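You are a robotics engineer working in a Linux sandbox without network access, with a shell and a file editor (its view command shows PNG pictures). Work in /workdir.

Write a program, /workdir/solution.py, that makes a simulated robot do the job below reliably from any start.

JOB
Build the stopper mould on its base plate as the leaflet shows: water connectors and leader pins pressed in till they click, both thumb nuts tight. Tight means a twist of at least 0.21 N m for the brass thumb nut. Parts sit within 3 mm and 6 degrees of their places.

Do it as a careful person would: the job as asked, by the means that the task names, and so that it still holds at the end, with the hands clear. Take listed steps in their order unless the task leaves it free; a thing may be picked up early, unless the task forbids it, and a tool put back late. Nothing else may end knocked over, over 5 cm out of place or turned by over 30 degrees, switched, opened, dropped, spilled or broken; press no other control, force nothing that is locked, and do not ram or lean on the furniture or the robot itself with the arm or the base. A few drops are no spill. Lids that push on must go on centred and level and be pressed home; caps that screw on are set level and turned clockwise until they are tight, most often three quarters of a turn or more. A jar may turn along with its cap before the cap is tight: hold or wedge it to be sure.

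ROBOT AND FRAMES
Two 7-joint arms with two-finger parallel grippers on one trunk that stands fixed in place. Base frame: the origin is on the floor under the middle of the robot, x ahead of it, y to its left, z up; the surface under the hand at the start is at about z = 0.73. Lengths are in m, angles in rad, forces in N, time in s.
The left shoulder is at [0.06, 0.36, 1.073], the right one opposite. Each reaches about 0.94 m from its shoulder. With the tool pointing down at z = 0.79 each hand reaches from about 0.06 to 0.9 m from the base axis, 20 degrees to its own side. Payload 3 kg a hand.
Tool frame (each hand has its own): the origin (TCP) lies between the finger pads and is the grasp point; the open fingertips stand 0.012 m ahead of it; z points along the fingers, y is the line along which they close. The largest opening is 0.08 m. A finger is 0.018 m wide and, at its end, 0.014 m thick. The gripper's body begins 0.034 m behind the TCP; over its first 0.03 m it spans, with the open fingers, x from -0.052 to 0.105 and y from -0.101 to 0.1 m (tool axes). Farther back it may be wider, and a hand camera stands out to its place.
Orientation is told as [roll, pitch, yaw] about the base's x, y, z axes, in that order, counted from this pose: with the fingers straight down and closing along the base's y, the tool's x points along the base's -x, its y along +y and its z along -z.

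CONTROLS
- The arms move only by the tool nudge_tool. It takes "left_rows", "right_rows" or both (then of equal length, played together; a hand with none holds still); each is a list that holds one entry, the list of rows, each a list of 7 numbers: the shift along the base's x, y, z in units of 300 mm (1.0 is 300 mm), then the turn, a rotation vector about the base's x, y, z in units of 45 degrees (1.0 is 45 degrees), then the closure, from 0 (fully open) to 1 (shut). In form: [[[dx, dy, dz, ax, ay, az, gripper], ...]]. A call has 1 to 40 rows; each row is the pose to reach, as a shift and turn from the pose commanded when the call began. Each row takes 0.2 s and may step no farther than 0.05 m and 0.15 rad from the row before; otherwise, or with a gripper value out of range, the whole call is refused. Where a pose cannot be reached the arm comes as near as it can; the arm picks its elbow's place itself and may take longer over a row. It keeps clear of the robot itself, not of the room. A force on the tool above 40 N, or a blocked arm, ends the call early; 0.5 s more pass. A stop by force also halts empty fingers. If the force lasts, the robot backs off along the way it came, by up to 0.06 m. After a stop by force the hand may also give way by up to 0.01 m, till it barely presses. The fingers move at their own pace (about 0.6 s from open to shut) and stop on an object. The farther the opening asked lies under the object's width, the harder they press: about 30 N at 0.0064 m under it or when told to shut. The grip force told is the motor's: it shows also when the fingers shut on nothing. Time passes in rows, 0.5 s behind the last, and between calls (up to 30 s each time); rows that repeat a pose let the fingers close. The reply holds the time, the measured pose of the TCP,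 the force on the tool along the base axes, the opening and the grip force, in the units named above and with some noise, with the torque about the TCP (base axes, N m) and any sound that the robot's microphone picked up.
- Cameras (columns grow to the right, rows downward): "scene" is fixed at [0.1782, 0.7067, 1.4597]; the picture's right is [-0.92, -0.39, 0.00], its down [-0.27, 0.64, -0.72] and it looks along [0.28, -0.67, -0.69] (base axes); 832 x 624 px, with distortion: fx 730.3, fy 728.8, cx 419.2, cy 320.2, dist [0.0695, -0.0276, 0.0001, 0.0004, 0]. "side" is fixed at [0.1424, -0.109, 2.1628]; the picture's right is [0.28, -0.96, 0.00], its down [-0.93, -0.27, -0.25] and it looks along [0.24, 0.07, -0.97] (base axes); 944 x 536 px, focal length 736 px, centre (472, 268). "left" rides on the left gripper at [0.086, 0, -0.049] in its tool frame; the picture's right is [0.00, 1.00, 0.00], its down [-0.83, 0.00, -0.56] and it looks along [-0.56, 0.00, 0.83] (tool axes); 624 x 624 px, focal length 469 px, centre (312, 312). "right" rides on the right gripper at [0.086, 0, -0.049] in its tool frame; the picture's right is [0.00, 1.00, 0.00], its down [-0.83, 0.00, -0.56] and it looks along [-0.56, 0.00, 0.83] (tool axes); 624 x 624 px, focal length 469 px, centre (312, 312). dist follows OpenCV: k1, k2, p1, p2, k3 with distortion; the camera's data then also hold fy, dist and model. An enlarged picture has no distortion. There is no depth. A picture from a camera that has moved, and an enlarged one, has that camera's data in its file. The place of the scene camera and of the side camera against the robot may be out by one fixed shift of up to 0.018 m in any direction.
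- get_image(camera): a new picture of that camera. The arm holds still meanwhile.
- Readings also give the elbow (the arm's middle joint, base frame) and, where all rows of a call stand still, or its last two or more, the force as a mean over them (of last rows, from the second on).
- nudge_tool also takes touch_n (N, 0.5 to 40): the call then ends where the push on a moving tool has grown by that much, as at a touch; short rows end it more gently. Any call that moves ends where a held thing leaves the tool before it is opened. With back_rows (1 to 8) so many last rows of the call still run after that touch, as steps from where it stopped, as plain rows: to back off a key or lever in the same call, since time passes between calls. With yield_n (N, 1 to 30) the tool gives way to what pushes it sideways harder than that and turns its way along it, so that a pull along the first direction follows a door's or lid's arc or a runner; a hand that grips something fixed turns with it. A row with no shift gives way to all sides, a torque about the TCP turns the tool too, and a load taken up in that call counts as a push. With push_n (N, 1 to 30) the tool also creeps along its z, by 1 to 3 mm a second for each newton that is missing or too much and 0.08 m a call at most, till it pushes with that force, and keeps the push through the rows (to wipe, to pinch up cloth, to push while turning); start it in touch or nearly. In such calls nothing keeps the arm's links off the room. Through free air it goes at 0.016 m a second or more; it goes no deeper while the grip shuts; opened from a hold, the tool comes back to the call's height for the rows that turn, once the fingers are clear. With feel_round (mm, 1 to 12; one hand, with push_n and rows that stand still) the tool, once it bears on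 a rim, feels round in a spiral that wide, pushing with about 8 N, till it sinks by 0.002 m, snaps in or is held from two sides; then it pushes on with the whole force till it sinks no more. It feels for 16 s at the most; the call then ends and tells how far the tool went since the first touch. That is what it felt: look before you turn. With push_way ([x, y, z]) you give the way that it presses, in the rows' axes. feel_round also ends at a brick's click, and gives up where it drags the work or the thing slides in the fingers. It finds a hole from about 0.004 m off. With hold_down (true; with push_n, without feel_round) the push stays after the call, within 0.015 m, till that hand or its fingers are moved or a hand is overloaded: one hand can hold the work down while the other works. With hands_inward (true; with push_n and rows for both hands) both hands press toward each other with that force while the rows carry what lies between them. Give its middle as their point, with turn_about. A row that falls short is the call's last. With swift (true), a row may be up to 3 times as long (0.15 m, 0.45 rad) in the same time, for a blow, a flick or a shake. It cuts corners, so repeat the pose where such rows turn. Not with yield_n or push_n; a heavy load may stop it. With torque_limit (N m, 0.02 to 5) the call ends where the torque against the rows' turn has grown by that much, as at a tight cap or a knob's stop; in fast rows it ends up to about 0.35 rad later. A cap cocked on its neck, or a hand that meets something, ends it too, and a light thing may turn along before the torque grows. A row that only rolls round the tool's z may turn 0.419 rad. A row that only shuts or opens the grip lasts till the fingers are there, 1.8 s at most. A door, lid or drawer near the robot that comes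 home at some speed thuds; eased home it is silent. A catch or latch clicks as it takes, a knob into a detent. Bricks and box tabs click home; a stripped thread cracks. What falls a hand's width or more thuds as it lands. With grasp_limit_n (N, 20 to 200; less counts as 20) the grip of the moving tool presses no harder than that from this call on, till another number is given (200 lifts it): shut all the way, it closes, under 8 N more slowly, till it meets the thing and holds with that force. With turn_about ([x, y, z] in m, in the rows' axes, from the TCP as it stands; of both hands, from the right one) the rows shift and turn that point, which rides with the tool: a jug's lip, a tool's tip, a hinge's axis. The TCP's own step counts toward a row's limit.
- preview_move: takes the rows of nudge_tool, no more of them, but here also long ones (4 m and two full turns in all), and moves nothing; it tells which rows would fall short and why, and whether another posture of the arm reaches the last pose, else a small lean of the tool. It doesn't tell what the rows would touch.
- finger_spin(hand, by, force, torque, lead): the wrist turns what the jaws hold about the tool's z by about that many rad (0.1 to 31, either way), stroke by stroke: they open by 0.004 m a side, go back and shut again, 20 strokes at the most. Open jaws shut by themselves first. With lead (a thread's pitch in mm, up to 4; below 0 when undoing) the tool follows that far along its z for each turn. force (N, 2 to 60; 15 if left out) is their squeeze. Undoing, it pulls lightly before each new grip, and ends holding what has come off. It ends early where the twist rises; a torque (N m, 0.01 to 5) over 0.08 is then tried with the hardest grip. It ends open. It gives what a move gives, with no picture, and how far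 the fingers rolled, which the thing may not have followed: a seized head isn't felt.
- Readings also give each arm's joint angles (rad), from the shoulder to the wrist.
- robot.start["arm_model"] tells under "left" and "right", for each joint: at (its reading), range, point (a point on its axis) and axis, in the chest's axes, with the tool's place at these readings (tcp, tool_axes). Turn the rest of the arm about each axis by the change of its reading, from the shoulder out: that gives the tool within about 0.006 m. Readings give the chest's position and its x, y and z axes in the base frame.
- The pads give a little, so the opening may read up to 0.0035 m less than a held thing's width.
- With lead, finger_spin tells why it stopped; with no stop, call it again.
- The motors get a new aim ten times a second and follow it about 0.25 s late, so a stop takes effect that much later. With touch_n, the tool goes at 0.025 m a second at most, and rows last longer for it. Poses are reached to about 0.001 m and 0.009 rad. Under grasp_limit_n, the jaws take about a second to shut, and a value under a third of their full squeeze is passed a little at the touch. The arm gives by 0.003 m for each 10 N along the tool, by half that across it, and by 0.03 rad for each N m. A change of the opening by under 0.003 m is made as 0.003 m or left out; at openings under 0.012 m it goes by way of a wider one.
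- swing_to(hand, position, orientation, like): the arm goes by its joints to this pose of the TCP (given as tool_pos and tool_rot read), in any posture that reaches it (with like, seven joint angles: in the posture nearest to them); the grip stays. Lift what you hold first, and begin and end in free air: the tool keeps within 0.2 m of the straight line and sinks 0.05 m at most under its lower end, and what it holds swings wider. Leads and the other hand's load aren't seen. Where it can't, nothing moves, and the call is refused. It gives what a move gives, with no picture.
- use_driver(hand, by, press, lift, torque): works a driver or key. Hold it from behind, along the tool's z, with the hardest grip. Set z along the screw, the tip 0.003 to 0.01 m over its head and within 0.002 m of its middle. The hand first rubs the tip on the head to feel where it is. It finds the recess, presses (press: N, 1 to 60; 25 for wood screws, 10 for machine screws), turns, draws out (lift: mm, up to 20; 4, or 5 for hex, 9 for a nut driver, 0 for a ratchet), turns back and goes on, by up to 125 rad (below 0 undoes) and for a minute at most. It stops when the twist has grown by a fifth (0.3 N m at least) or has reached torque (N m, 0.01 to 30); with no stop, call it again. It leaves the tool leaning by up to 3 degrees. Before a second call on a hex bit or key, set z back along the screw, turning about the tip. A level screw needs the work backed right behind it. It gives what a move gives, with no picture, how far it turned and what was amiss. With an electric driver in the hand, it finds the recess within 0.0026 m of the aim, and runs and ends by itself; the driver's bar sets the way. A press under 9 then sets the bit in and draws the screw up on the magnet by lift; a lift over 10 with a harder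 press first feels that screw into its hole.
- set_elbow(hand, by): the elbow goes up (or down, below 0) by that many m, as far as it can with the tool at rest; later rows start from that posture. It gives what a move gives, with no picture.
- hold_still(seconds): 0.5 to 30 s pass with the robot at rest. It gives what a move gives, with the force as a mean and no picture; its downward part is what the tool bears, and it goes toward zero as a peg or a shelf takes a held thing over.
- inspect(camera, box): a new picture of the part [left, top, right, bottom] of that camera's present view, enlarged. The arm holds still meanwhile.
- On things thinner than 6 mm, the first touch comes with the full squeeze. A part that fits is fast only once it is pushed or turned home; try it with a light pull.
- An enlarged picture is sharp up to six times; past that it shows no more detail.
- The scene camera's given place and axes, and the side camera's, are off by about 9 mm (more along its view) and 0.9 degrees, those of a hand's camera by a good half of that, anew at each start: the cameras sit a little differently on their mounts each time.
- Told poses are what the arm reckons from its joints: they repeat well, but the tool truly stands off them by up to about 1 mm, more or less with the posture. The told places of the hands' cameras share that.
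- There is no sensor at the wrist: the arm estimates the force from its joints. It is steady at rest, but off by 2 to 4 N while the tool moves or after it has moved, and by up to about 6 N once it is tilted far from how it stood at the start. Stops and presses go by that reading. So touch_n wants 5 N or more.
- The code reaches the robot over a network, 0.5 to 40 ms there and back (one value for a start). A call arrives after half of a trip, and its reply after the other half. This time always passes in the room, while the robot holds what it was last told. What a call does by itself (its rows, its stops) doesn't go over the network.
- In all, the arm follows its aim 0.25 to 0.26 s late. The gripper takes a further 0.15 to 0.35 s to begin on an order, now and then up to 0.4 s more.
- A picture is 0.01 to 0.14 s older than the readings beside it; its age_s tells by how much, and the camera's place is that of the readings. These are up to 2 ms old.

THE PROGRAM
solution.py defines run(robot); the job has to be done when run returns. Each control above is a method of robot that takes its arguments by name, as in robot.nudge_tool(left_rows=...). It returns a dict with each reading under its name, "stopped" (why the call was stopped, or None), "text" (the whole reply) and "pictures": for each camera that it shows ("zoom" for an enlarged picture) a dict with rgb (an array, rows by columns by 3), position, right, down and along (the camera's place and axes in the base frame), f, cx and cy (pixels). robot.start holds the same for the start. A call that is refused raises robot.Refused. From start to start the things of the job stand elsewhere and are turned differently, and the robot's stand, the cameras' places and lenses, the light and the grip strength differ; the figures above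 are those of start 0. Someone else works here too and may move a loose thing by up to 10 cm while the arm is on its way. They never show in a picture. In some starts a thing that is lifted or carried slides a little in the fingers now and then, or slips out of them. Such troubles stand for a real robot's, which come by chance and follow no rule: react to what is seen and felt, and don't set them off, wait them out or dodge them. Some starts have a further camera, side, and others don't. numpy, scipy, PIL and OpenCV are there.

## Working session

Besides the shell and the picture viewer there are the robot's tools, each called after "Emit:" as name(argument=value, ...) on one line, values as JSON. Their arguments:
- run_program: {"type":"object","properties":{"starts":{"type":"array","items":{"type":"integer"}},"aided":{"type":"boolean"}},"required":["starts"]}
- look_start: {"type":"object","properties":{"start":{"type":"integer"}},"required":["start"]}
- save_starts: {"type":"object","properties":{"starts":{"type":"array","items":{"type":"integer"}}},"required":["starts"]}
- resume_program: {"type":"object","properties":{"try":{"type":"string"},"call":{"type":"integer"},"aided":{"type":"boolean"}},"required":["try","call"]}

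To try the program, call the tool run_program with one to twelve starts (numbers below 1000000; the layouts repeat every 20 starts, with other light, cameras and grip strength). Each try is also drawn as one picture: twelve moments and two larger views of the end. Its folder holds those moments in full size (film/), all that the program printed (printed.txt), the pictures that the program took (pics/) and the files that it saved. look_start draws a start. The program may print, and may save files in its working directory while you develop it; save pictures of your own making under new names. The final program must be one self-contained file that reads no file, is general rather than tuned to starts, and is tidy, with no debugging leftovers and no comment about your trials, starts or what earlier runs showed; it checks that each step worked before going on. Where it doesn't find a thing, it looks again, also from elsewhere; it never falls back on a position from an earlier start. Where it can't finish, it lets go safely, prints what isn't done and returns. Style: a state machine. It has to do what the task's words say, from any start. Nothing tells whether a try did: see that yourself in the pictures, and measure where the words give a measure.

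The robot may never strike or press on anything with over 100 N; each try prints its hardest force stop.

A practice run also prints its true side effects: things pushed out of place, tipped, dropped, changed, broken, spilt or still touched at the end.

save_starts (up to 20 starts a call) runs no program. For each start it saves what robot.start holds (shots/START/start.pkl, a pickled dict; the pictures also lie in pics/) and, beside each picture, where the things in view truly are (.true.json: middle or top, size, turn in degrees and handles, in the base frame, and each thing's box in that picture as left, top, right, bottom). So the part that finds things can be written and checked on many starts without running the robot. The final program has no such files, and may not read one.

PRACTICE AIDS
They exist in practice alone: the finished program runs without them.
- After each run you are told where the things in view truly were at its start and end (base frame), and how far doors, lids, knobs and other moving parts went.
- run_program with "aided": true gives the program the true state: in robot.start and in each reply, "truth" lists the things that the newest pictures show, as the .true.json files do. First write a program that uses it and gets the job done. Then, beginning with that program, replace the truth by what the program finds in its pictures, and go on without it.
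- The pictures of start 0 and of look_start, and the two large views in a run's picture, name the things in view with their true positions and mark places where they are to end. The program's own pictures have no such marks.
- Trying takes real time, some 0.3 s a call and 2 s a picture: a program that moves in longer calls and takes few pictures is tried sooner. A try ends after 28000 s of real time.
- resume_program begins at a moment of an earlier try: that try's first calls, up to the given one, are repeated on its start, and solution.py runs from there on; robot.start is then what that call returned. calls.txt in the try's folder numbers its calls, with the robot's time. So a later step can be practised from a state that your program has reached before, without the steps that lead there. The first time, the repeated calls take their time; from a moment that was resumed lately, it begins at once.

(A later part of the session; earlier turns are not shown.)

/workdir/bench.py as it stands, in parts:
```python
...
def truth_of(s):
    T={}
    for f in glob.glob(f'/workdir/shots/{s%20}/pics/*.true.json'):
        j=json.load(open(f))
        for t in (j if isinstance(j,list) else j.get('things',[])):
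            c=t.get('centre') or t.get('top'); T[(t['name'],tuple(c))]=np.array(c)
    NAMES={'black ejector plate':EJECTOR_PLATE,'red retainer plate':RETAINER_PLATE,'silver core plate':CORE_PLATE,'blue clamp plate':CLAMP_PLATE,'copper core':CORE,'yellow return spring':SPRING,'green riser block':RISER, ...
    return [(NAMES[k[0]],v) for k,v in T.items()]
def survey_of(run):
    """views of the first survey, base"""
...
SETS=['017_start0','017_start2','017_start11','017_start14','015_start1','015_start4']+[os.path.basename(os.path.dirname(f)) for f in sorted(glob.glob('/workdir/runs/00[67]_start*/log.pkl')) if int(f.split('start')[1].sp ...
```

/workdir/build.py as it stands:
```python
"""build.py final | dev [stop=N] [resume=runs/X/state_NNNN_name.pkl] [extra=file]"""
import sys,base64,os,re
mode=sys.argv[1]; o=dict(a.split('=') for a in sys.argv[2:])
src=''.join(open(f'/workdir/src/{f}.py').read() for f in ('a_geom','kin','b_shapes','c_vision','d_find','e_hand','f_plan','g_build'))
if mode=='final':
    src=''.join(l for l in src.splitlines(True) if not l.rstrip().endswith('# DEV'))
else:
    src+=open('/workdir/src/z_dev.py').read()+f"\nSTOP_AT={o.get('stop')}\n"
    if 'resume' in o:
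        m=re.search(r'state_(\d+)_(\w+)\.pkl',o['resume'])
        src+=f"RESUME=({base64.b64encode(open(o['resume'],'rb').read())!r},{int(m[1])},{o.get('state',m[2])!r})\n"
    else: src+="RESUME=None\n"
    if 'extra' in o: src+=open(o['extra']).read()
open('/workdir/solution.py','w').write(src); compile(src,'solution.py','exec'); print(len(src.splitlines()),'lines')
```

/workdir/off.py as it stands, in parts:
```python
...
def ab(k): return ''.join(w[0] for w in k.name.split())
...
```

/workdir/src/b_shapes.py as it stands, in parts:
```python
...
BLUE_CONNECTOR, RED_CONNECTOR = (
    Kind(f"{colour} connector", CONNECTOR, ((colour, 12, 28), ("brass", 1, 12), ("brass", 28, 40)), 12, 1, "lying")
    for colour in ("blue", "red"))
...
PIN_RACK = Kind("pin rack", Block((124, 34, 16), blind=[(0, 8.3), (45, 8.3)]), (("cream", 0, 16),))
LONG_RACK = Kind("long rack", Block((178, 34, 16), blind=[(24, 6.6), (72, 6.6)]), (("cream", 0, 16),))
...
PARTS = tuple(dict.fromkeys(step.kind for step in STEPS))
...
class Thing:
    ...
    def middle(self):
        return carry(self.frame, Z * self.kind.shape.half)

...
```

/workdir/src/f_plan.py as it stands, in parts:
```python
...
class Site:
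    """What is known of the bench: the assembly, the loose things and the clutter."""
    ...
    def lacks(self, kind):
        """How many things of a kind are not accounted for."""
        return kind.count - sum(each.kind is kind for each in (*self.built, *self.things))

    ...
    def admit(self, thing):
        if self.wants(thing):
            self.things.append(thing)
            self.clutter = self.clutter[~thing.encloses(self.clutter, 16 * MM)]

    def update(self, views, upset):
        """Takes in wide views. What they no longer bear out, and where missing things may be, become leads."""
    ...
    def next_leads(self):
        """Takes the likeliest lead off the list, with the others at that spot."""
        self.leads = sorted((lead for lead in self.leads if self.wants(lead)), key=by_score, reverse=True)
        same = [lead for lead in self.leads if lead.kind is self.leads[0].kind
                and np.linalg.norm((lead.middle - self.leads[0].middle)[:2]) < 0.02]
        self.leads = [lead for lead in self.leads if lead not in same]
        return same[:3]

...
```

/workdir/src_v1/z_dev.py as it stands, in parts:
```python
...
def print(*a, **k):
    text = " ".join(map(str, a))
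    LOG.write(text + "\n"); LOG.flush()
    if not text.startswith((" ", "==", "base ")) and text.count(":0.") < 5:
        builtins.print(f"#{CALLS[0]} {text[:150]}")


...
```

```bash
cd /workdir && cat src/g_build.py
```

```text
# ---------------------------------------------------------------- the job

LOOKOUTS = ((0.36, 0.08), (0.36, -0.15), (0.36, 0.3), (0.55, 0.08), (0.55, -0.15), (0.25, 0.08))
CALIBRATION_VIEWS = (((-0.03, 0.06), 0, (25, 15)), ((0.03, -0.06), 0, (-10, 5, 20)), ((0, 0.02), 70, (10, 0)),
                     ((0, -0.03), -90, (-5, 5)), ((0, 0.03), -90, (30, 20)), ((0.02, 0), -165, (15, 5)))
SURVEY_STATIONS = ((0.06, 0.12, 10), (0.06, 0.38, 10), (-0.14, 0.38, 20), (-0.14, 0.12, 20))
SEARCH_STATIONS = ((-0.12, 0), (-0.04, 0.06), (-0.04, -0.06))
LOOK_GAP = 0.07
HOVER_GAP = 0.014
ASIDE_AIMS = np.array([(0, 0), (1.3, 0), (-1.3, 0), (0, 1.3), (0, -1.3), (2.6, 0), (-2.6, 0)])
FREE_RUN_ENDS = {"lay": 0.0, "press": 7.5 * MM, "screw": 11.5 * MM}
PRESS_STEP = 2.5 * MM
PRESS_FORCE = 30
SEATED = 2.8 * MM
NUT_GRIP = 6.5 * MM
PITCH = 1.5 * MM
TWIST = 0.3
ATTEMPTS = 8


class Builder:
    """The state machine. Each state is a method that returns the next one."""

    def __init__(self, robot):
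        self.robot = robot
        self.hands = [Hand(robot, side) for side in ("left", "right")]
        self.site = self.planner = None
        self.thing = self.taking = self.placing = None
        self.carrier = self.held = self.rest = None
        self.moving_aside = self.over_place = self.tight = False
        self.last_seen = self.left_to_go = None
        self.attempts = self.misses = self.surveys = self.searches = 0

    def run(self, state):
        while state is not None:
            try:
                checkpoint(self, state)  # DEV
                state = state()
            except (Trouble, self.robot.Refused) as trouble:
                print(f"{state.__name__}: {trouble}")
                state = self.recover

    @property
    def step(self):
        return STEPS[len(self.site.built)]

    # ------------------------------------------------------------ getting about

    def other(self, hand):
        return self.hands[hand is self.hands[0]]

    def park(self, hand):
        if gap(hand.aim, hand.home)[0] > 0.01:
            if self.site is not None:
                self.rise(hand, self.site.cruise(hand.aim, hand.home))
            hand.swing(hand.home)

    def rise(self, hand, height):
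        if hand.aim[2, 3] < height - 0.01:
            hand.move(raised(hand.aim, height))

    def travel(self, hand, goal, posture=None, hang=0.0):
        """Goes up, across and comes to rest above a goal."""
        self.park(self.other(hand))
        height = self.site.cruise(hand.aim, goal, hang)
        self.rise(hand, height)
        hand.swing(raised(goal, height), posture)

    def glance(self, hand, tools, *zoom):
        """A picture from the first of some poses that the arm reaches with ease, or None."""
        for tool in tools:
            posture = hand.arm.solve(tool)
            if posture is not None and hand.arm.strain(posture) < 2.5:
                try:
                    hand.swing(tool, posture)
                    return hand.look(*zoom)
                except Trouble as trouble:
                    print(trouble)
        return None

    def close_views(self, thing):
        """Enlarged pictures of a thing from two sides, taken from above whatever stands near."""
        hand = self.hand_at(thing.middle)
        views = []
        for yaws in ((50, 25, 0), (-50, -25, 110, -110)):
            tools = [looking_at(thing.middle, distance, yaw * DEG, lean * DEG)
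                     for yaw in yaws for lean in (15, 0) for distance in (0.3, 0.35, 0.4, 0.45)]
            views.append(self.glance(hand, (tool for tool in tools if tool[2, 3] > self.site.cruise(hand.aim, tool) - 0.01),
                                     thing.middle, thing.kind.shape.half.max() + 0.025))
        return [view for view in views if view]

    def hand_at(self, point):
        """The hand on a point's side, raised and with the other one out of its way."""
        hand = self.hands[int(point[1] < min(self.site.base[1, 3], 0.1))]
        self.park(self.other(hand))
        self.rise(hand, self.site.level + CRUISE)
        return hand

    def glance_down(self, hand, x, y, height, lean=20):
        return self.glance(hand, [camera_at(np.array([x, y, height]), 0, (lean + more) * DEG)
                                  for more in (0, -10, 10, -20)])

    # ------------------------------------------------------------ states: finding things

    def locate_base(self):
        """Finds the base plate and, from it, how each camera sits on its hand."""
        base = None
        for x, y in LOOKOUTS:
            hand = self.hands[y < 0]
            self.park(self.other(hand))
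            view = self.glance_down(hand, x, y, 1.2 - 0.03 * self.attempts)
            base = view and find_ports(view, 0.746)
            if base is not None:
                break
        else:
            raise Trouble("the base plate is not to be seen")
        middle = carry(base, Y * Assembly.SLAB[1][1, 3])
        views = {}
        for hand in self.hands:
            self.park(self.other(hand))
            found = [self.glance(hand, [looking_at(middle + [x, y * hand.sign, 0], 0.31 + 0.02 * self.attempts,
                                                   yaw * hand.sign * DEG, lean * DEG) for lean in leans])
                     for (x, y), yaw, leans in CALIBRATION_VIEWS]
            views[hand] = [view for view in found if view]
        result = calibrate(views, base)
        if result is None:
            raise Trouble("too few pictures show the base plate clearly")
        self.site = Site(result[0])
        self.last_seen = self.site.slab.middle
        self.planner = Planner(self.site, self.hands)
        for hand, mount in result[1].items():
            hand.mount = mount
        return self.survey

    def survey(self):
        """Looks over the whole bench, and maps the parts and whatever else stands there."""
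        site = self.site
        x, y = site.base[:2, 3] + 0.06 * min(self.surveys, 1) * np.array([np.cos(self.surveys), np.sin(2 * self.surveys)])
        pairs = []
        for hand in sorted(self.hands, key=lambda each: gap(each.aim, each.home)[0] < 0.01):
            self.park(self.other(hand))
            self.rise(hand, site.level + CRUISE)
            for dx, dy, lean in SURVEY_STATIONS:
                pair = [self.glance_down(hand, x + dx + step, y + (dy + step) * hand.sign, site.level + 0.36, lean)
                        for step in (0, 0.04)]
                pairs.append([view for view in pair if view])
        site.update(sum(pairs, []), upset=self.surveys > 0)
        if self.surveys == 0:
            for pair in pairs:
                if len(pair) == 2:
                    site.add_clutter(relief(*pair, site.level, site.solids()))
        self.surveys += 1
        self.searches = 0
        return self.examine

    def search(self):
        """Looks again around the place where something was moved or went amiss."""
        site, hand = self.site, self.hand_at(self.last_seen)
        x, y = self.last_seen[:2]
        views = [self.glance_down(hand, x + dx, y + dy, site.level + 0.34) for dx, dy in SEARCH_STATIONS]
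        if any(views):
            site.update([view for view in views if view], upset=True)
        self.searches += 1
        return self.examine

    def examine(self):
        """Follows up the leads with close pictures, till all parts are found or only poor leads are left."""
        site, doubtful = self.site, []
        while leads := site.next_leads():
            if sum(thing.kind is leads[0].kind for thing in doubtful) < 3 + self.attempts:
                views = self.close_views(leads[0])
                thing = locate(leads, views, solids_near(site.solids(), leads[0].middle))
                dev_view("exam", views[0], [(thing.kind.shape, thing.frame)], f"{thing.kind.name} lead {leads[0].score:.2f} score {thing.score:.2f} at {thing.middle * 1e3} rise {thing.frame[2, 2]:.2f} moved {(thing.middle - leads[0].middle) * 1e3}") if views else None  # DEV
                if thing.score > CLEAR:
                    site.admit(thing)
                else:
                    doubtful.append(thing)
        for thing in sorted(doubtful, key=by_score, reverse=True):
            if thing.score > max(SURE - 0.04 * self.attempts, PLAUSIBLE):
                site.admit(thing)
        if site.area is None:
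            site.area = cv2.convexHull(np.vstack([thing.footprint() for thing in site.known]))[:, 0]
        dev_survey(self, None)  # DEV
        unseen = not any(thing.kind is self.step.kind for thing in site.things)
        return self.survey if unseen and self.searches else self.choose

    # ------------------------------------------------------------ states: getting hold of a part

    def choose(self):
        """Chooses the part for the next step and how to handle it."""
        if len(self.site.built) == len(STEPS):
            return self.finish
        things = [thing for thing in self.site.things if thing.kind is self.step.kind]
        if not things:
            raise Trouble(f"no {self.step.kind.name} is to be seen")
        (stances, _), self.thing = min(((self.planner.plan(thing, self.step), thing) for thing in things),
                                       key=lambda option: option[0][1])
        self.moving_aside = stances is None
        if self.moving_aside:
            self.thing, stances = self.planner.clearing(things) or (self.thing, None)
        self.last_seen = self.thing.middle
        if stances is None:
            raise Trouble(f"there is no way to take the {self.thing.kind.name}")
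        self.taking, self.placing = stances
        return self.take

    def sight(self, hand):
        """Looks at the chosen part from close by, and returns how its pose is to be corrected."""
        thing = self.thing
        view = hand.look(thing.middle, 0.035) if thing.lies else hand.look()
        others = solids_near(self.site.solids(thing), thing.middle)
        seen = settle_around(thing, [view], others)
        dev_view("take", view, [(thing.kind.shape, seen.frame)], f"score {seen.score:.2f} edges {support(thing.kind.shape, seen.frame, [view], 0.6 * MM, others)[0]:.2f} moved {(seen.middle - thing.middle) * 1e3} turn {gap(seen.frame, thing.frame)[1] / DEG:.1f}")  # DEV
        if support(thing.kind.shape, seen.frame, [view], 0.6 * MM, others)[0] < max(SURE - 0.05 * (1 + self.attempts), PLAUSIBLE):
            self.site.things.remove(thing)
            raise Trouble(f"the {thing.kind.name} is not where it was")
        return seen.frame @ inverse(thing.frame)

    def take(self):
        """Looks at the part from close by, grips it and lifts it."""
        thing, stance = self.thing, self.taking
        hand = stance.hand
        above = shift(z=LOOK_GAP) @ stance.tool
        self.travel(hand, above, stance.posture)
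        hand.opening = stance.hold.opening + 0.02 * (stance.hold.opening < WIDEST - 0.02)
        hand.move(above)
        change = self.sight(hand)
        thing.frame, tool = change @ thing.frame, change @ stance.tool
        if np.greater(gap(tool, stance.tool), (5 * MM, 8 * DEG)).any():
            return self.choose
        hand.opening = stance.hold.opening
        hand.move(shift(z=LOOK_GAP - 0.01) @ tool)
        self.site.things.remove(thing)
        self.site.setbacks.append((hand.side, tool))
        hand.move(tool, stride=5 * MM, touch_n=8)
        hand.grip(0)
        self.check_grip(hand, stance.hold)
        self.site.setbacks.pop()
        self.carrier, self.held, self.rest = hand, inverse(hand.tool) @ change @ stance.frame, change @ stance.frame
        hand.move(shift(z=0.03) @ hand.aim, stride=8 * MM)
        self.check_grip(hand, stance.hold)
        return self.set_aside if self.moving_aside else self.carry_over if thing.stands else self.hand_over

    def check_grip(self, hand, hold):
        """A part taken askew, to be moved aside, may straighten between the pads."""
        least = 4 * MM if self.moving_aside and self.thing.lies else hold.width - 4.5 * MM
        if not least < hand.width < hold.width + 2 * MM:
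            raise Trouble(f"the {hand.side} hand does not hold the {self.thing.kind.name} as it should")

    @property
    def hang(self):
        """How far the held part may reach below the tool."""
        return np.linalg.norm(carry(self.held, self.thing.kind.shape.corners(0)) * [0.3, 0.3, 1], axis=1).max()

    def find_held(self, views):
        """Finds how the part sits in the fingers, and returns its pose."""
        tool, shape = self.carrier.tool, self.thing.kind.shape
        found, score = find_in_fingers(shape, tool @ self.held, tool, views)
        dev_view("held", views[0], [(shape, found)], f"score {score:.2f} shift {((inverse(tool) @ found)[:3, 3] - self.held[:3, 3]) * 1e3} turn {rotation_vector((inverse(tool) @ found)[:3, :3] @ self.held[:3, :3].T) / DEG}")  # DEV
        if score < PLAUSIBLE:
            raise Trouble(f"the {self.thing.kind.name} is not to be made out between the fingers")
        self.held = inverse(tool) @ found
        return found

    def release(self, hold):
        """Lets go and draws the fingers up."""
        hand, self.carrier = self.carrier, None
        hand.grip(hand.width + 2 * hold.slack + MM)
        hand.move(shift(z=LOOK_GAP) @ hand.aim, stride=0.01)

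    def set_aside(self):
        """Sets the part down on a free spot."""
        hand, thing = self.carrier, Thing(self.thing.kind, self.rest)
        stance = self.placing if self.moving_aside else self.planner.resting(
            thing, Hold(inverse(self.held), hand.width), hand)
        if stance is None:
            raise Trouble(f"there is no room to set the {thing.kind.name} down")
        self.travel(hand, stance.tool, stance.posture, self.hang)
        self.last_seen, self.over_place = stance.frame[:3, 3], False
        hand.move(shift(z=0.04) @ stance.tool)
        hand.glide(stance.tool, stride=2 * MM, touch_n=6)
        self.check_grip(hand, stance.hold)
        self.release(stance.hold)
        self.site.things.append(Thing(thing.kind, stance.frame))
        return self.search

    def hand_over(self):
        """Passes a part that did not stand upright to the other hand, which takes it by its top."""
        giver, taker, hold = self.carrier, self.placing.hand, self.placing.hold
        turn = meeting_turn(self.thing.kind, self.taking.hold, hold)
        meeting = self.planner.meeting(giver, inverse(self.held), taker, turn @ hold.tool)
        self.travel(giver, meeting @ inverse(self.held), hang=self.hang)
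        self.check_grip(giver, self.taking.hold)
        taker.opening = hold.opening + 4 * MM
        taker.swing(meeting @ turn @ hold.tool @ shift(z=-0.15))
        taker.move(taker.aim @ shift(z=0.1))
        frame = self.find_held([taker.look(), giver.look()]) @ turn
        taker.move(frame @ hold.tool @ shift(z=-0.035))
        taker.move(frame @ hold.tool, stride=4 * MM, touch_n=8)
        taker.grip(0)
        self.check_grip(taker, hold)
        self.carrier, self.held, self.rest = taker, inverse(taker.tool) @ frame, pose()
        giver.grip(self.taking.hold.opening + 4 * MM)
        giver.move(giver.aim @ shift(z=-0.12))
        self.check_grip(taker, hold)
        return self.carry_over

    # ------------------------------------------------------------ states: putting a part in

    def hover(self, tool):
        """The pose above a placing one at which the part is a little over what guides it."""
        mouth = self.site.base[2, 3] + self.step.mouth * MM
        return shift(z=mouth + HOVER_GAP - (tool @ self.held)[2, 3]) @ tool

    def carry_over(self):
        """Brings the part over its place."""
        hand, stance = self.carrier, self.placing
        hover = self.hover(stance.tool)
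        self.travel(hand, hover, stance.posture, self.hang + 0.03)
        self.over_place = True
        if not hand.glide(hover, stride=5 * MM, touch_n=8):
            hand.back_off(Z * 0.02)
        self.check_grip(hand, stance.hold)
        return self.insert

    def insert(self):
        """Lines the part up by sight and lowers it. After a miss it aims a little to one side."""
        site, step, hand, stance = self.site, self.step, self.carrier, self.placing
        view = hand.look()
        found = self.find_held([view])
        if np.greater(gap(inverse(self.held), stance.hold.tool), (4 * MM, 4 * DEG)).any():
            stance = self.planner.placings(step, Hold(inverse(self.held), stance.hold.width), site.cloud()).get(hand)
            self.placing = stance or self.placing
            return self.carry_over if stance else self.set_aside
        base = site.base if isinstance(step.kind.shape, Block) else site.base_in(view, step, found)
        aside = spin(Z, heading(hand.aim))[:3, :2] @ ASIDE_AIMS[self.misses % len(ASIDE_AIMS)] * MM
        goal = shift(*aside) @ base @ inverse(site.base) @ stance.frame @ inverse(self.held)
        hand.move(self.hover(goal))
        hand.glide(shift(z=FREE_RUN_ENDS[step.finish] - MM) @ goal, stride=3 * MM, touch_n=10)
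        self.check_grip(hand, stance.hold)
        self.left_to_go = hand.tool[2, 3] - goal[2, 3]
        print(f"    short {self.left_to_go * 1e3:.1f}")  # DEV
        if self.left_to_go < FREE_RUN_ENDS[step.finish] + 2 * MM:
            return self.press if step.finish == "press" else self.let_go
        self.misses += 1
        hand.move(self.hover(hand.aim), stride=5 * MM)
        if self.misses % len(ASIDE_AIMS) == 0:
            raise Trouble(f"the {step.kind.name} does not go in")
        return self.insert

    def press(self):
        """Presses the part in till it clicks. The arm's give makes the force; its sideways give is made up for."""
        hand = self.carrier
        start, idle, clicked = hand.tool[:3, 3], hand.force[2], False
        inward = unit((hand.arm.points[0] - start) * [1, 1, 0])
        for _ in range(10):
            stray = (hand.tool[:3, 3] - start) * [1, 1, 0]
            hand.glide(shift(*PRESS_STEP * (0.15 * inward - Z) - stray) @ hand.aim, stride=MM, pause=2)
            clicked = clicked or bool(hand.reply.get("heard"))
            print(f"    press {(hand.tool[:3, 3] - start) * 1e3} F={hand.force}")  # DEV
            if hand.reply["stopped"] or hand.force[2] - idle > (10 if clicked else PRESS_FORCE):
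                break
        hand.ease()
        return self.let_go

    def let_go(self):
        self.release(self.placing.hold)
        return self.check

    def screw(self):
        """Runs the nut down its rod and tightens it, with the fingertips just above the leader pins."""
        hand, shape = self.placing.hand, self.step.kind.shape
        top = carry(self.site.base @ self.step.place, Z * shape.height)
        tool = tool_down(top + Z * (FINGERTIP - NUT_GRIP), heading(self.placing.tool @ DOWNWARD))
        if np.linalg.norm(hand.aim[:2, 3] - top[:2]) > 0.01:
            self.travel(hand, tool, self.placing.posture)
        hand.opening = 2 * shape.half[0] + 3 * FINGER_ROOM
        hand.move(shift(z=0.04) @ tool)
        for _ in range(12):
            hand.move(shift(z=self.left_to_go) @ tool, stride=5 * MM, touch_n=8)
            angle = np.clip(2 * np.pi * self.left_to_go / PITCH + 2, 5, 16)
            self.left_to_go = max(self.left_to_go - PITCH * hand.twirl(angle, TWIST, PITCH) / (2 * np.pi), 0)
            self.tight = "twist" in (hand.reply["stopped"] or "")
            if self.tight:
                break
        else:
            raise Trouble("the thumb nut does not come tight")
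        hand.move(shift(z=LOOK_GAP) @ hand.aim)
        return self.check

    def check(self):
        """Sees whether the part sits at its place, if need be from another side too."""
        site, step, hand = self.site, self.step, self.placing.hand
        loose_nut = step.finish == "screw" and not self.tight
        highest = SEATED + loose_nut * FREE_RUN_ENDS["screw"]
        self.over_place = self.tight = False
        found, height = site.seating(step, hand.look())
        for yaw in (40, -40):
            if found.score < SURE or height > highest:
                self.rise(hand, site.level + CRUISE)
                target = carry(site.base @ step.place, Z * step.kind.shape.half)
                view = self.glance(hand, [looking_at(target, 0.26, yaw * DEG, lean * DEG) for lean in (-10, 5)])
                if view is not None:
                    found, height = max((found, height), site.seating(step, view), key=lambda option: option[0].score)
        self.last_seen = found.middle
        if found.score < PLAUSIBLE:
            raise Trouble(f"the {step.kind.name} is not at its place")
        if step.finish == "screw" and height < SEATED + FREE_RUN_ENDS["screw"] and (loose_nut or height > SEATED):
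            self.left_to_go, self.over_place = max(height, 0), True
            self.attempts += not loose_nut
            return self.screw if self.attempts <= ATTEMPTS else self.finish
        if height > SEATED:
            site.things.append(Thing(step.kind, pose(site.base[:3, :3], found.frame[:3, 3]), found.score))
            raise Trouble(f"the {step.kind.name} sits {height / MM:.0f} mm too high")
        site.built.append(step)
        site.setbacks.clear()
        self.attempts = self.misses = 0
        return self.choose

    # ------------------------------------------------------------ states: trouble and the end

    def recover(self):
        """Frees the hands after a trouble, and goes on from what they then hold."""
        self.attempts += 1
        if self.attempts > ATTEMPTS:
            return self.finish
        if self.site is None:
            return self.locate_base
        if self.carrier is not None:
            self.carrier.grip(0)
            if self.carrier.width < 2 * MM:
                self.last_seen, self.carrier = self.carrier.tool[:3, 3], None
        for hand in self.hands:
            if hand is not self.carrier:
                hand.withdraw()
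        if self.carrier is None:
            return self.check if self.over_place else self.search
        if self.moving_aside or self.attempts % 2 == 0:
            return self.set_aside
        return self.carry_over if self.carrier is self.placing.hand else self.hand_over

    def finish(self):
        """Puts down what is still held, takes the hands away and tells how far the job got."""
        try:
            if self.carrier is not None:
                self.set_aside()
            for hand in self.hands:
                self.park(hand)
        except (Trouble, self.robot.Refused) as trouble:
            print(f"finish: {trouble}")
        undone = STEPS[len(self.site.built) if self.site else 0:]
        print("Not done: " + ", ".join(step.kind.name for step in undone) if undone else "The mould is built.")
        return None


def run(robot):
    builder = Builder(robot)
    builder.run(builder.locate_base)
```

```bash
cd /workdir && cat src/z_dev.py bench.py off.py tplan.py; ls runs
```

```text
# ---------------------------------------------------------------- development only
import pickle, time, io, base64
np.set_printoptions(precision=2, suppress=True, linewidth=170)
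SHARED = {k.name: k for k in (*PARTS, PIN_RACK, LONG_RACK, BASE_PLATE)}
SHARED.update({f"step{i}": s for i, s in enumerate(STEPS)})
CALLS = [0]


class Spy:
    def __init__(self, robot):
        self.robot, self.start, self.Refused = robot, robot.start, robot.Refused

    def __getattr__(self, name):
        def call(**kw):
            CALLS[0] += 1
            r = getattr(self.robot, name)(**kw)
            self.last = r
            extra = {k: v for k, v in r.items() if not k.startswith(("left_", "right_", "chest", "text", "pictures", "truth", "time_s", "stopped")) and "joints allow" not in k and "stops so far" not in k}
            opts = {k: v for k, v in kw.items() if k in ("touch_n", "push_n", "feel_round", "by", "torque", "torque_limit", "yield_n")}
            h = kw.get("hand") or ("left" if "left_rows" in kw else "right")
            if name not in ("get_image", "inspect") and (opts or extra or r.get("stopped") or abs(r[h + "_gripper_force"] - getattr(Spy, h, 0)) > 8):
                print(f"    #{CALLS[0]} t={r['time_s']:.0f} {name} {h} {opts} z={r[h + '_tool_pos'][2]} F={r[h + '_force']} w={r[h + '_grip_width']} g={r[h + '_gripper_force']}", (r.get("stopped") or "").split("hand): ")[-1].replace("the force on the tool changed by as much as was asked", "TOUCH@").split("@")[0][:90], extra or "")
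            if name not in ("get_image", "inspect"):
                setattr(Spy, h, r[h + "_gripper_force"])
            return r
        return call


class Saver(pickle.Pickler):
    def persistent_id(self, obj):
        if isinstance(obj, Spy):
            return "robot"
        if isinstance(obj, (Kind, Step)):
            return next(k for k, v in SHARED.items() if v is obj)
        if isinstance(obj, type) and obj.__name__ in globals() and obj.__module__ == Kind.__module__:
            return "class:" + obj.__name__
        return None


def restore(data, robot):
    class Loader(pickle.Unpickler):
        def persistent_load(self, key):
            return robot if key == "robot" else globals()[key[6:]] if key.startswith("class:") else SHARED[key]
    return Loader(io.BytesIO(data)).load()


def checkpoint(builder, state):
    name = state.__name__
    built = len(builder.site.built) if builder.site else -1
    if name == "choose" or name == "take":
        print(f"== #{CALLS[0]} {name} {built} {STEPS[built].kind.name if built < len(STEPS) else ''}" + (f" {builder.taking.hand.side}>{builder.placing.hand.side} aside={builder.moving_aside}" if name == "take" else "")) if name == "take" else None
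    else:
        print(f"  - #{CALLS[0]} {name}")
    for hand in builder.hands:
        hand.reply = {k: v for k, v in hand.reply.items() if k not in ("pictures", "truth")}
    with open(f"state_{CALLS[0]:04d}_{name}.pkl", "wb") as f:
        Saver(f).dump(builder)
    if STOP_AT is not None and name == "choose" and built >= STOP_AT:
        raise StopIteration


def dev_view(tag, view, items, text, others=()):
    print(f"    #{CALLS[0]} {tag}: {text}")
    im = np.clip(view.image[..., ::-1], 0, 255).astype(np.uint8).copy()
    for shape, frame in items:
        for p in view.edges_of(shape, frame, others)[1]:
            cv2.circle(im, tuple(int(x * 16) for x in p), 10, (255, 0, 255), -1, cv2.LINE_AA, 4)
    cv2.imwrite(f"dev_{CALLS[0]:04d}_{tag}.jpg", im)


def dev_survey(builder, pairs):
    site = builder.site
    print("base", site.base[:3, 3] * 1e3, heading(site.base) / DEG, "clutter", len(site.clutter))
    print(*[f"{''.join(w[0] for w in t.kind.name.split())}:{t.score:.2f}" for t in site.things])
    im = np.zeros((700, 450, 3), np.uint8)
    for pts, tint in ((site.clutter, (0.3, 0.6, 1)), (site.cloud()[len(site.clutter):], (1, 1, 0.5))):
        for p in pts[np.argsort(pts[:, 2])]:
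            cv2.circle(im, (int((p[0] - site.base[0, 3] + 0.3) * 500), int(350 - (p[1] - site.base[1, 3]) * 500)), 2, [float(c * min(255, 60 + (p[2] - site.level) * 1200)) for c in tint], -1)
    cv2.imwrite("dev_map.jpg", im)


import builtins
LOG = open("log.txt", "w")


def print(*a, **k):
    text = " ".join(map(str, a))
    LOG.write(text + "\n"); LOG.flush()
    if not text.startswith((" ", "==", "base ")) and text.count(":0.") < 5:
        builtins.print(f"#{CALLS[0]} {text[:150]}")


def run(robot):
    spy = Spy(robot)
    try:
        if RESUME is None:
            builder = Builder(spy)
            builder.run(builder.locate_base)
        else:
            CALLS[0] = RESUME[1]
            builder = restore(base64.b64decode(RESUME[0]), spy)
            builder.run(getattr(builder, RESUME[2]))
    except StopIteration:
        pass
exec(open('off.py').read())
FINGERS=[(Block((23,27,47)),shift(0,s*0.0545,-0.034)) for s in (1,-1)]
def truth_of(s):
    T={}
    for f in glob.glob(f'/workdir/shots/{s%20}/pics/*.true.json'):
        j=json.load(open(f))
        for t in (j if isinstance(j,list) else j.get('things',[])):
            c=t.get('centre') or t.get('top'); T[(t['name'],tuple(c))]=np.array(c)
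    NAMES={'black ejector plate':EJECTOR_PLATE,'red retainer plate':RETAINER_PLATE,'silver core plate':CORE_PLATE,'blue clamp plate':CLAMP_PLATE,'copper core':CORE,'yellow return spring':SPRING,'green riser block':RISER,'black leader pin':LEADER_PIN,'brass thumb nut':NUT,'ejector pin':EJECTOR_PIN}
    return [(NAMES[k[0]],v) for k,v in T.items()]
def survey_of(run):
    """views of the first survey, base"""
    fs=sorted(glob.glob(f'/workdir/runs/{run}/state_*.pkl'))
    if fs:
        i=[k for k,f in enumerate(fs) if f.endswith('_survey.pkl')][0]; c0,c1=(int(os.path.basename(f)[6:10]) for f in fs[i:i+2]); b=restore(open(fs[i],'rb').read(),None)
        cs=[int(l.split()[0]) for l in open(f'/workdir/runs/{run}/calls.txt') if l.split()[-1] in('get_image','inspect')]
        return [getview(run,picno(run,c),b) for c in cs if c0<c<=c1],b.site.base
    s=int(run.split('start')[1]); D=pickle.load(open(f'/workdir/runs/{run}/log.pkl','rb')); base,m=pickle.load(open(f'/tmp/cal{s}.pkl','rb')); V=[]
    for h in ('left','right'):
        P=[c for c in D['views'] if c['hand']==h]; px=P[0]['rgb'][:450].reshape(-1,3)+1.0; w=np.median(px/px.mean(1,keepdims=True),0)
        for c in P:
            if c['tag']=='survey':
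                v=View(c,m[h],w); t=v.told@inverse(CAMERA); v.screens=[(a,t@b) for a,b in FINGERS]; V.append(v)
    return V,base
SETS=['017_start0','017_start2','017_start11','017_start14','015_start1','015_start4']+[os.path.basename(os.path.dirname(f)) for f in sorted(glob.glob('/workdir/runs/00[67]_start*/log.pkl')) if int(f.split('start')[1].split('/')[0]) not in (0,2,11,1,4)]
import glob,pickle,time,sys,json,os
for f in ('a_geom','kin','b_shapes','c_vision','d_find','e_hand','f_plan','g_build','z_dev'):
    exec(compile(open(f'/workdir/src/{f}.py').read(),f,'exec'))
del print; os.remove('log.txt')
def state(run,call=None):
    fs=sorted(glob.glob(f'/workdir/runs/{run}/state_*.pkl'))
    f=fs[-1] if call is None else [f for f in fs if int(os.path.basename(f)[6:10])<=call][-1]
    return restore(open(f,'rb').read(),None)
def getview(run,call,b,width=0.08,side=None):
    f=glob.glob(f'/workdir/runs/{run}/pics/{call:03d}_*.png')[0]; j=json.load(open(f[:-3]+'json')); j['rgb']=cv2.imread(f)[...,::-1]
    side=side or ('left' if 'left' in f else 'right'); h=[h for h in b.hands if h.side==side][0]
    v=View(j,h.mount,h.white); t=v.told@inverse(CAMERA); v.screens=[(FINGER,t@shift(0,s*(width/2+FINGER.half[1]+MM),-0.034)) for s in (1,-1)]; v.tool=t
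    return v
def calls(run): return [int(os.path.basename(f).split('_')[0]) for f in sorted(glob.glob(f'/workdir/runs/{run}/pics/*.png'))]
def draw(v,items,scale=1,others=()):
    im=cv2.resize(np.clip(v.image[...,::-1],0,255).astype(np.uint8),None,fx=scale,fy=scale,interpolation=cv2.INTER_CUBIC)
    for shape,frame in items:
        for p in v.edges_of(shape,frame,others)[1]: cv2.circle(im,tuple(int(x*16) for x in (p+.5)*scale-.5),12,(255,0,255),-1,cv2.LINE_AA,4)
    return im
def picno(run,call):
    cs=[int(l.split()[0]) for l in open(f'/workdir/runs/{run}/calls.txt') if l.split()[-1] in('get_image','inspect')]
    ps=[p for p in sorted(set(calls(run))) if p>0]
    return dict(zip(cs[::-1],ps[::-1]))[call]
def view_at(run,call,b,hand,width=0.08):
    return getview(run,picno(run,call),b,width,hand.side)
def ab(k): return ''.join(w[0] for w in k.name.split())
def topview(site,centre,half=0.16,px=480,tools=()):
    im=np.full((px,px,3),40,np.uint8); k=px/2/half
    def P(p): return np.c_[px/2-(p[:,1]-centre[1])*k,px/2-(p[:,0]-centre[0])*k]
    pts=site.cloud(); pts=pts[np.argsort(pts[:,2])]; cols=cv2.applyColorMap(np.uint8(np.clip((pts[:,2]-site.level)*1600,0,255))[:,None],cv2.COLORMAP_TURBO)[:,0]
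    for p,c in zip(P(pts),cols): cv2.circle(im,tuple(int(v) for v in p),2,[int(x) for x in c],-1)
    for t in site.things: cv2.putText(im,ab(t.kind),tuple(int(v) for v in P(t.middle[None])[0]),0,0.45,(255,255,255),1)
    for tool,op in tools:
        for lo,hi in hand_boxes(op):
            c=np.array(list(itertools.product(*zip(lo,hi)))); cv2.polylines(im,[cv2.convexHull(P(carry(tool,c)).astype(np.int32))],True,(255,255,255),1)
    return im
__name__='x'; exec(open('devcal.py').read())
KN={k.name:k for k in PARTS+(PIN_RACK,LONG_RACK)}
class R: pass
def scene(s):
    r=R(); r.start=pickle.load(open(f'shots/{s}/start.pkl','rb')); hands=[Hand(r,h) for h in ('left','right')]
    base=pickle.load(open(f'/tmp/cal{s}.pkl','rb'))[0]; site=Site(base)
    site.things=[Thing(KN[n],f) for n,f,_ in pickle.load(open(f'/tmp/found{s}.pkl','rb'))]
    rack=[t for t in site.things if t.kind is PIN_RACK][0]; site.things+=[Thing(EJECTOR_PIN,rack.frame@p) for p in PIN_POCKETS]
    site.area = cv2.convexHull(np.vstack([thing.footprint() for thing in (site.slab, *site.things)]))[:, 0]
    return site,Planner(site,hands)
def ab(k): return ''.join(w[0] for w in k.name.split())
def go(site,P):
    out=[]
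    for step in STEPS:
        for k in range(5):
            things=[t for t in site.things if t.kind is step.kind]
            if not things: break
            (b,c),t=min([(P.plan(t,step),t) for t in things],key=lambda o:o[0][1]); nm=ab(step.kind)
            if b is None:
                r=P.clearing(things)
                if r is None: out.append(nm+':NONE'); site.things.remove(t); break
                out.append(f'[{ab(r[0].kind)} aside {r[1][0].cost+r[1][0].hold.cost:.0f}]'); r[0].frame=r[1][1].frame; continue
            site.things.remove(t)
            lean=np.degrees(np.arcsin(b[0].tool[2,0])); rise=(b[1].frame[2,3]-(site.base@step.place)[2,3])*1e3
            if c>7 or abs(lean)>20: out.append(f"{nm}:{b[0].hand.side[0]}{c:.0f}"+(f"L{lean:.0f}" if abs(lean)>1 else '')+(f"^{rise:.0f}" if rise>0.5 else '')+('t' if b[0].hold.slack<3*MM else ''))
            break
        else: out.append('LOOP')
        site.built.append(step)
    return out
if sys.argv[0]=='tplan.py':
  for s in map(int,sys.argv[1:]):
    t0=time.time(); out=go(*scene(s))
    print(s,f'{time.time()-t0:.0f}s',*out,flush=True)
def topview(site,centre,half=0.16,px=480,tools=()):
    im=np.full((px,px,3),40,np.uint8); k=px/2/half
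    def P(p): return np.c_[px/2-(p[:,1]-centre[1])*k,px/2-(p[:,0]-centre[0])*k]
    pts=site.cloud(); pts=pts[np.argsort(pts[:,2])]
    for p,q in zip(P(pts),pts): cv2.circle(im,tuple(int(v) for v in p),2,[int(c) for c in cv2.applyColorMap(np.uint8([[min(255,(q[2]-site.level)*2400)]]),cv2.COLORMAP_TURBO)[0,0]],-1)
    for t in site.things: cv2.putText(im,ab(t.kind),tuple(int(v) for v in P(t.middle[None])[0]),0,0.45,(255,255,255),1)
    for tool,op in tools:
        for lo,hi in hand_boxes(op):
            c=np.array(list(itertools.product(*zip(lo,hi)))); cv2.polylines(im,[cv2.convexHull(P(carry(tool,c)).astype(np.int32))],True,(255,255,255),1)
    return im
002_start0
003_start0
004_start0
005_start0
006_start0
006_start1
006_start15
006_start17
006_start2
006_start5
007_start10
007_start11
007_start12
007_start13
007_start3
007_start4
007_start6
007_start7
007_start8
007_start9
008_start3
009_start3
010_start3
011_start3
012_start3
013_start3
014_start3
015_start0
015_start1
015_start2
015_start4
016_start4
017_start0
017_start11
017_start14
017_start2
```

```bash
cd /workdir && ls /tmp/cal*.pkl | wc -l; cat > t1.py <<'EOF'
exec(open('bench.py').read())
for run in SETS[int(sys.argv[1])::int(sys.argv[2])]:
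    s=int(run.split('start')[1]); V,base=survey_of(run); site=Site(base); t0=time.time()
    site.update(V,False); dt=time.time()-t0
    T=truth_of(s)
    def true(t): return any(k is t.kind and np.linalg.norm(c[:2]-t.middle[:2])<0.008 for k,c in T)
    out=[f"{ab(t.kind)}{'' if true(t) else '?'}:{t.score:.2f}" for t in site.things]
    seq=[]
    while L:=site.next_leads():
        l=L[0]; ok=true(l) or (l.kind in (BLUE_CONNECTOR,RED_CONNECTOR) and l.score>0.45)
        seq.append(f"{ab(l.kind)}{'' if ok else 'X'}:{l.score:.2f}")
        if ok: site.admit(l)
    print(run,f'{dt:.0f}s',*out,'\n    ',*seq,'LACKS',[ab(k) for k in (*PARTS,PIN_RACK,LONG_RACK) if site.lacks(k)],flush=True)
EOF
export OMP_NUM_THREADS=1 OPENBLAS_NUM_THREADS=1; (python3 t1.py 0 2 > /tmp/o0 2>&1 & python3 t1.py 1 2 > /tmp/o1 2>&1; wait); cat /tmp/o0 /tmp/o1
```

```text
16
017_start0 36s rb:0.95 rb:0.93 bcp:0.90 bep:0.89 rrp:0.89 scp:0.84 lr?:0.83 pr?:0.80 ep:0.74 ep:0.70 ep:0.73 
     rs:0.90 tn:0.89 tnX:0.87 cc:0.83 rs:0.83 cc:0.74 bc:0.69 cc:0.68 lp:0.67 lpX:0.66 rc:0.62 lpX:0.27 lpX:0.27 lpX:0.27 lpX:0.25 tnX:0.22 lpX:0.21 lpX:0.21 LACKS ['lp', 'tn']
017_start11 35s rrp:0.93 bep:0.93 rb:0.91 rb:0.90 scp:0.89 bcp:0.83 pr?:0.81 lr?:0.79 ep:0.72 ep:0.68 ep:0.67 
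     tnX:0.91 tn:0.86 rs:0.84 rs:0.84 cc:0.76 cc:0.68 cc:0.67 bc:0.65 lp:0.60 lpX:0.58 rc:0.50 lpX:0.40 tnX:0.25 lpX:0.25 lpX:0.24 lpX:0.23 lpX:0.22 LACKS ['lp', 'tn']
015_start1 37s rb:0.95 bep:0.90 lr?:0.90 rrp:0.89 rb:0.88 bcp:0.88 pr?:0.85 scp:0.84 ep:0.80 ep:0.78 ep:0.74 
     tn:0.91 tnX:0.89 cc:0.88 cc:0.83 rs:0.82 cc:0.82 rs:0.81 bc:0.78 lpX:0.70 lp:0.70 rc:0.69 tnX:0.21 lpX:0.20 LACKS ['lp', 'tn']
006_start15 31s rrp:0.96 rb:0.93 lr?:0.89 bcp:0.86 pr?:0.83 bep:0.83 rb:0.81 scp:0.75 ep:0.72 ep:0.70 ep:0.74 
     tn:0.91 rs:0.90 cc:0.86 tnX:0.85 cc:0.79 bc:0.76 rs:0.74 cc:0.71 rc:0.68 lpX:0.66 lp:0.66 lpX:0.30 tnX:0.24 lpX:0.24 lpX:0.23 lpX:0.22 tnX:0.22 tnX:0.22 tnX:0.21 lpX:0.21 lpX:0.20 LACKS ['lp', 'tn']
006_start5 31s bcp:0.91 bep:0.89 rrp:0.88 lr?:0.87 rb:0.87 rb:0.84 scp:0.82 pr?:0.79 ep:0.70 ep:0.71 ep:0.73 
     rs:0.98 cc:0.88 tn:0.86 rs:0.85 cc:0.82 tnX:0.81 cc:0.71 bc:0.69 rc:0.65 lp:0.60 lpX:0.55 lpX:0.25 lpX:0.21 tnX:0.20 LACKS ['lp', 'tn']
007_start12 31s bep:0.91 rrp:0.88 rb:0.86 lr?:0.84 rb:0.84 scp:0.83 pr?:0.81 bcp:0.79 ep:0.71 ep:0.67 ep:0.67 
     tnX:0.91 rs:0.89 tn:0.84 rs:0.82 cc:0.77 cc:0.75 cc:0.72 bc:0.69 rc:0.66 lp:0.48 lpX:0.47 tnX:0.21 lpX:0.21 LACKS ['lp', 'tn']
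007_start3 31s rb:0.95 rb:0.92 bep:0.90 lr?:0.90 rrp:0.88 bcp:0.88 scp:0.87 pr?:0.84 ep:0.76 ep:0.74 ep:0.80 
     tn:0.91 rs:0.89 tnX:0.88 cc:0.88 rs:0.86 bc:0.77 cc:0.76 rc:0.74 cc:0.72 lp:0.65 lpX:0.60 lpX:0.29 lpX:0.28 lpX:0.21 LACKS ['lp', 'tn']
007_start7 30s lr?:0.88 rb:0.86 rb:0.85 bcp:0.83 bep:0.82 rrp:0.81 pr?:0.81 scp:0.71 ep:0.67 ep:0.67 ep:0.76 
     tnX:0.86 rs:0.86 tn:0.85 cc:0.82 rs:0.81 cc:0.79 bc:0.72 rc:0.70 cc:0.66 lp:0.62 lpX:0.59 lpX:0.26 lpX:0.24 tnX:0.20 LACKS ['lp', 'tn']
007_start9 29s rb:0.95 rb:0.91 bcp:0.91 lr?:0.89 rrp:0.88 scp:0.87 pr?:0.83 bep:0.72 ep:0.65 ep:0.70 ep:0.67 
     tnX:0.91 tn:0.86 rs:0.85 cc:0.82 rs:0.80 cc:0.78 cc:0.76 bc:0.72 lpX:0.70 rc:0.68 lp:0.44 lpX:0.34 lpX:0.29 tnX:0.21 lpX:0.21 tnX:0.21 lpX:0.21 LACKS ['lp', 'tn']
017_start2 36s rb:0.91 bcp:0.87 bep:0.86 rrp:0.85 scp:0.84 rb:0.83 lr?:0.79 pr?:0.74 ep:0.63 ep:0.64 ep:0.60 
     cc:0.85 tnX:0.85 rs:0.83 tn:0.82 rs:0.78 cc:0.71 cc:0.58 bc:0.53 rc:0.52 lpX:0.48 lp:0.45 lpX:0.29 lpX:0.21 LACKS ['lp', 'tn']
017_start14 34s bcp:0.91 rrp:0.90 rb:0.84 scp:0.84 rb:0.81 bep:0.79 lr?:0.79 pr?:0.74 ep:0.66 ep:0.58 ep:0.62 
     rs:0.94 tn:0.88 tnX:0.85 rs:0.78 cc:0.64 bc:0.61 cc:0.61 cc:0.61 rc:0.50 lpX:0.47 lp:0.41 lpX:0.26 LACKS ['lp', 'tn']
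015_start4 37s bep:0.93 lr?:0.91 bcp:0.89 rb:0.89 pr?:0.85 rb:0.83 rrp:0.82 scp:0.81 ep:0.82 ep:0.79 ep:0.76 
     tnX:0.94 tn:0.89 rs:0.87 cc:0.85 cc:0.84 cc:0.84 rs:0.84 bc:0.81 rc:0.68 lpX:0.68 lp:0.61 lpX:0.31 lpX:0.24 tnX:0.22 lpX:0.21 tnX:0.21 lpX:0.20 lpX:0.20 LACKS ['lp', 'tn']
006_start17 31s rb:0.95 bep:0.92 bcp:0.90 rb:0.88 rrp:0.88 scp:0.87 lr?:0.86 pr?:0.85 ep:0.70 ep:0.74 ep:0.77 
     tnX:0.94 tn:0.91 rs:0.86 cc:0.85 rs:0.78 bc:0.73 cc:0.72 lp:0.71 cc:0.70 rc:0.69 lpX:0.58 lpX:0.35 lpX:0.30 lpX:0.29 tnX:0.21 tnX:0.20 LACKS ['lp', 'tn']
007_start10 31s rrp:0.92 rb:0.89 lr?:0.89 bep:0.89 rb:0.87 bcp:0.87 scp:0.85 pr?:0.83 ep:0.73 ep:0.69 ep:0.79 
     tnX:0.93 cc:0.89 tn:0.87 rs:0.85 rs:0.79 cc:0.77 cc:0.71 bc:0.69 lpX:0.67 rc:0.64 lp:0.64 lpX:0.27 lpX:0.26 lpX:0.25 lpX:0.23 tnX:0.22 lpX:0.21 lpX:0.20 LACKS ['lp', 'tn']
007_start13 31s rb:0.94 bep:0.93 lr?:0.88 rrp:0.85 rb:0.84 scp:0.84 pr?:0.82 bcp:0.81 ep:0.70 ep:0.69 ep:0.72 
     tnX:0.90 tn:0.89 rs:0.83 rs:0.83 cc:0.79 cc:0.77 bc:0.72 cc:0.71 lpX:0.66 rc:0.57 lp:0.56 lpX:0.29 lpX:0.24 lpX:0.23 lpX:0.22 tnX:0.22 lpX:0.21 lpX:0.20 LACKS ['lp', 'tn']
007_start6 31s rb:0.95 bep:0.93 rb:0.88 lr?:0.87 scp:0.87 rrp:0.85 bcp:0.85 pr?:0.79 ep:0.69 ep:0.69 ep:0.76 
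     tn:0.95 tnX:0.93 cc:0.83 cc:0.82 rs:0.82 rs:0.79 cc:0.76 bc:0.75 rc:0.66 lpX:0.57 lp:0.54 lpX:0.29 tnX:0.25 lpX:0.24 lpX:0.24 lpX:0.23 lpX:0.22 lpX:0.22 lpX:0.21 LACKS ['lp', 'tn']
007_start8 31s bep:0.97 rb:0.89 lr?:0.89 rb:0.87 scp:0.86 pr?:0.85 rrp:0.84 bcp:0.82 ep:0.69 ep:0.75 ep:0.75 
     tnX:0.89 rs:0.84 tn:0.81 rs:0.80 cc:0.74 cc:0.73 bc:0.70 cc:0.67 lp:0.64 rc:0.63 lpX:0.61 tnX:0.26 lpX:0.26 lpX:0.23 tnX:0.23 tnX:0.22 lpX:0.21 lpX:0.21 LACKS ['lp', 'tn']
```

```bash
cd /workdir && export OMP_NUM_THREADS=1 OPENBLAS_NUM_THREADS=1; cat dev.py devcal.py | head -30; (python3 tplan.py 0 1 2 3 4 5 6 7 > /tmp/o0 2>&1 & python3 tplan.py 8 9 10 11 12 13 15 17 > /tmp/o1 2>&1; wait); cat /tmp/o0 /tmp/o1; python3 build.py dev
```

```text
import glob,pickle,time,sys
for f in ('a_geom','kin','b_shapes','c_vision','d_find','e_hand','f_plan'):
    try: src=open(f'/workdir/src/{f}.py').read()
    except FileNotFoundError: continue
    exec(compile(src,f,'exec'))
np.set_printoptions(precision=2,suppress=True,linewidth=170)
FINGERS=[(Block((30,34,50)),shift(0,s*0.052,-0.033)) for s in (1,-1)]
def white_of(pics):
    w=np.median(np.vstack([p['rgb'][:450:4,::4].reshape(-1,3)/(p['rgb'][:450:4,::4].reshape(-1,3).mean(1,keepdims=True)+1) for p in pics]),0); return w/w.mean()
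def load(s):
    D=pickle.load(open(sorted(glob.glob(f'/workdir/runs/00[67]_start{s}/log.pkl')+glob.glob(f'/workdir/runs/008_start{s}/log.pkl'))[0],'rb'))
    W={h:white_of([c for c in D['views'] if c['hand']==h]) for h in ('left','right')}
    L=[]
    for c in D['views']:
        v=View(c,pose(),W[c['hand']]); v.hand=c['hand']; v.tag=c['tag']; t=v.told@inverse(CAMERA); v.screens=[(a,t@b) for a,b in FINGERS]; L.append(v)
    return L,D['truth']
def draw(v,items,scale=1):
    im=cv2.resize(np.clip(v.image[...,::-1],0,255).astype(np.uint8),None,fx=scale,fy=scale,interpolation=cv2.INTER_CUBIC)
    for shape,frame in items:
        for p in v.edges_of(shape,frame)[1]: cv2.circle(im,tuple(int(x*16) for x in (p+.5)*scale-.5),12,(255,0,255),-1,cv2.LINE_AA,4)
    return im
exec(open('dev.py').read())
import os
def calib(s):
    L,T=load(s)
    f=f'/tmp/cal{s}.pkl'
    if os.path.exists(f): base,m=pickle.load(open(f,'rb'))
    else:
        base=find_ports(L[0],0.746)
        base,m=calibrate({h:[v for v in L if v.hand==h and v.tag=='cal'] for h in('left','right')},base); pickle.dump((base,m),open(f,'wb'))
0 33s [bc aside 2] [rc aside 7] [lp aside 2] [lp aside 2]
1 30s rb:l7L15^18 [lp aside 3]
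2 25s [bc aside 5] [rc aside 5]
3 23s
4 25s rb:l5L30
5 20s
6 21s rrp:l8^38
7 21s
8 29s [bc aside 4] rb:l5L30
9 22s
10 35s rrp:r7^38 [lp aside 4] [lp aside 4]
11 31s [bc aside 1] [rc aside 1] [lp aside 3]
12 23s rrp:l7^38
13 31s [rb aside 0] rrp:l10^38
15 25s rc:r8L15 rb:l5L30
17 23s rrp:l8L15^42
2060 lines
```

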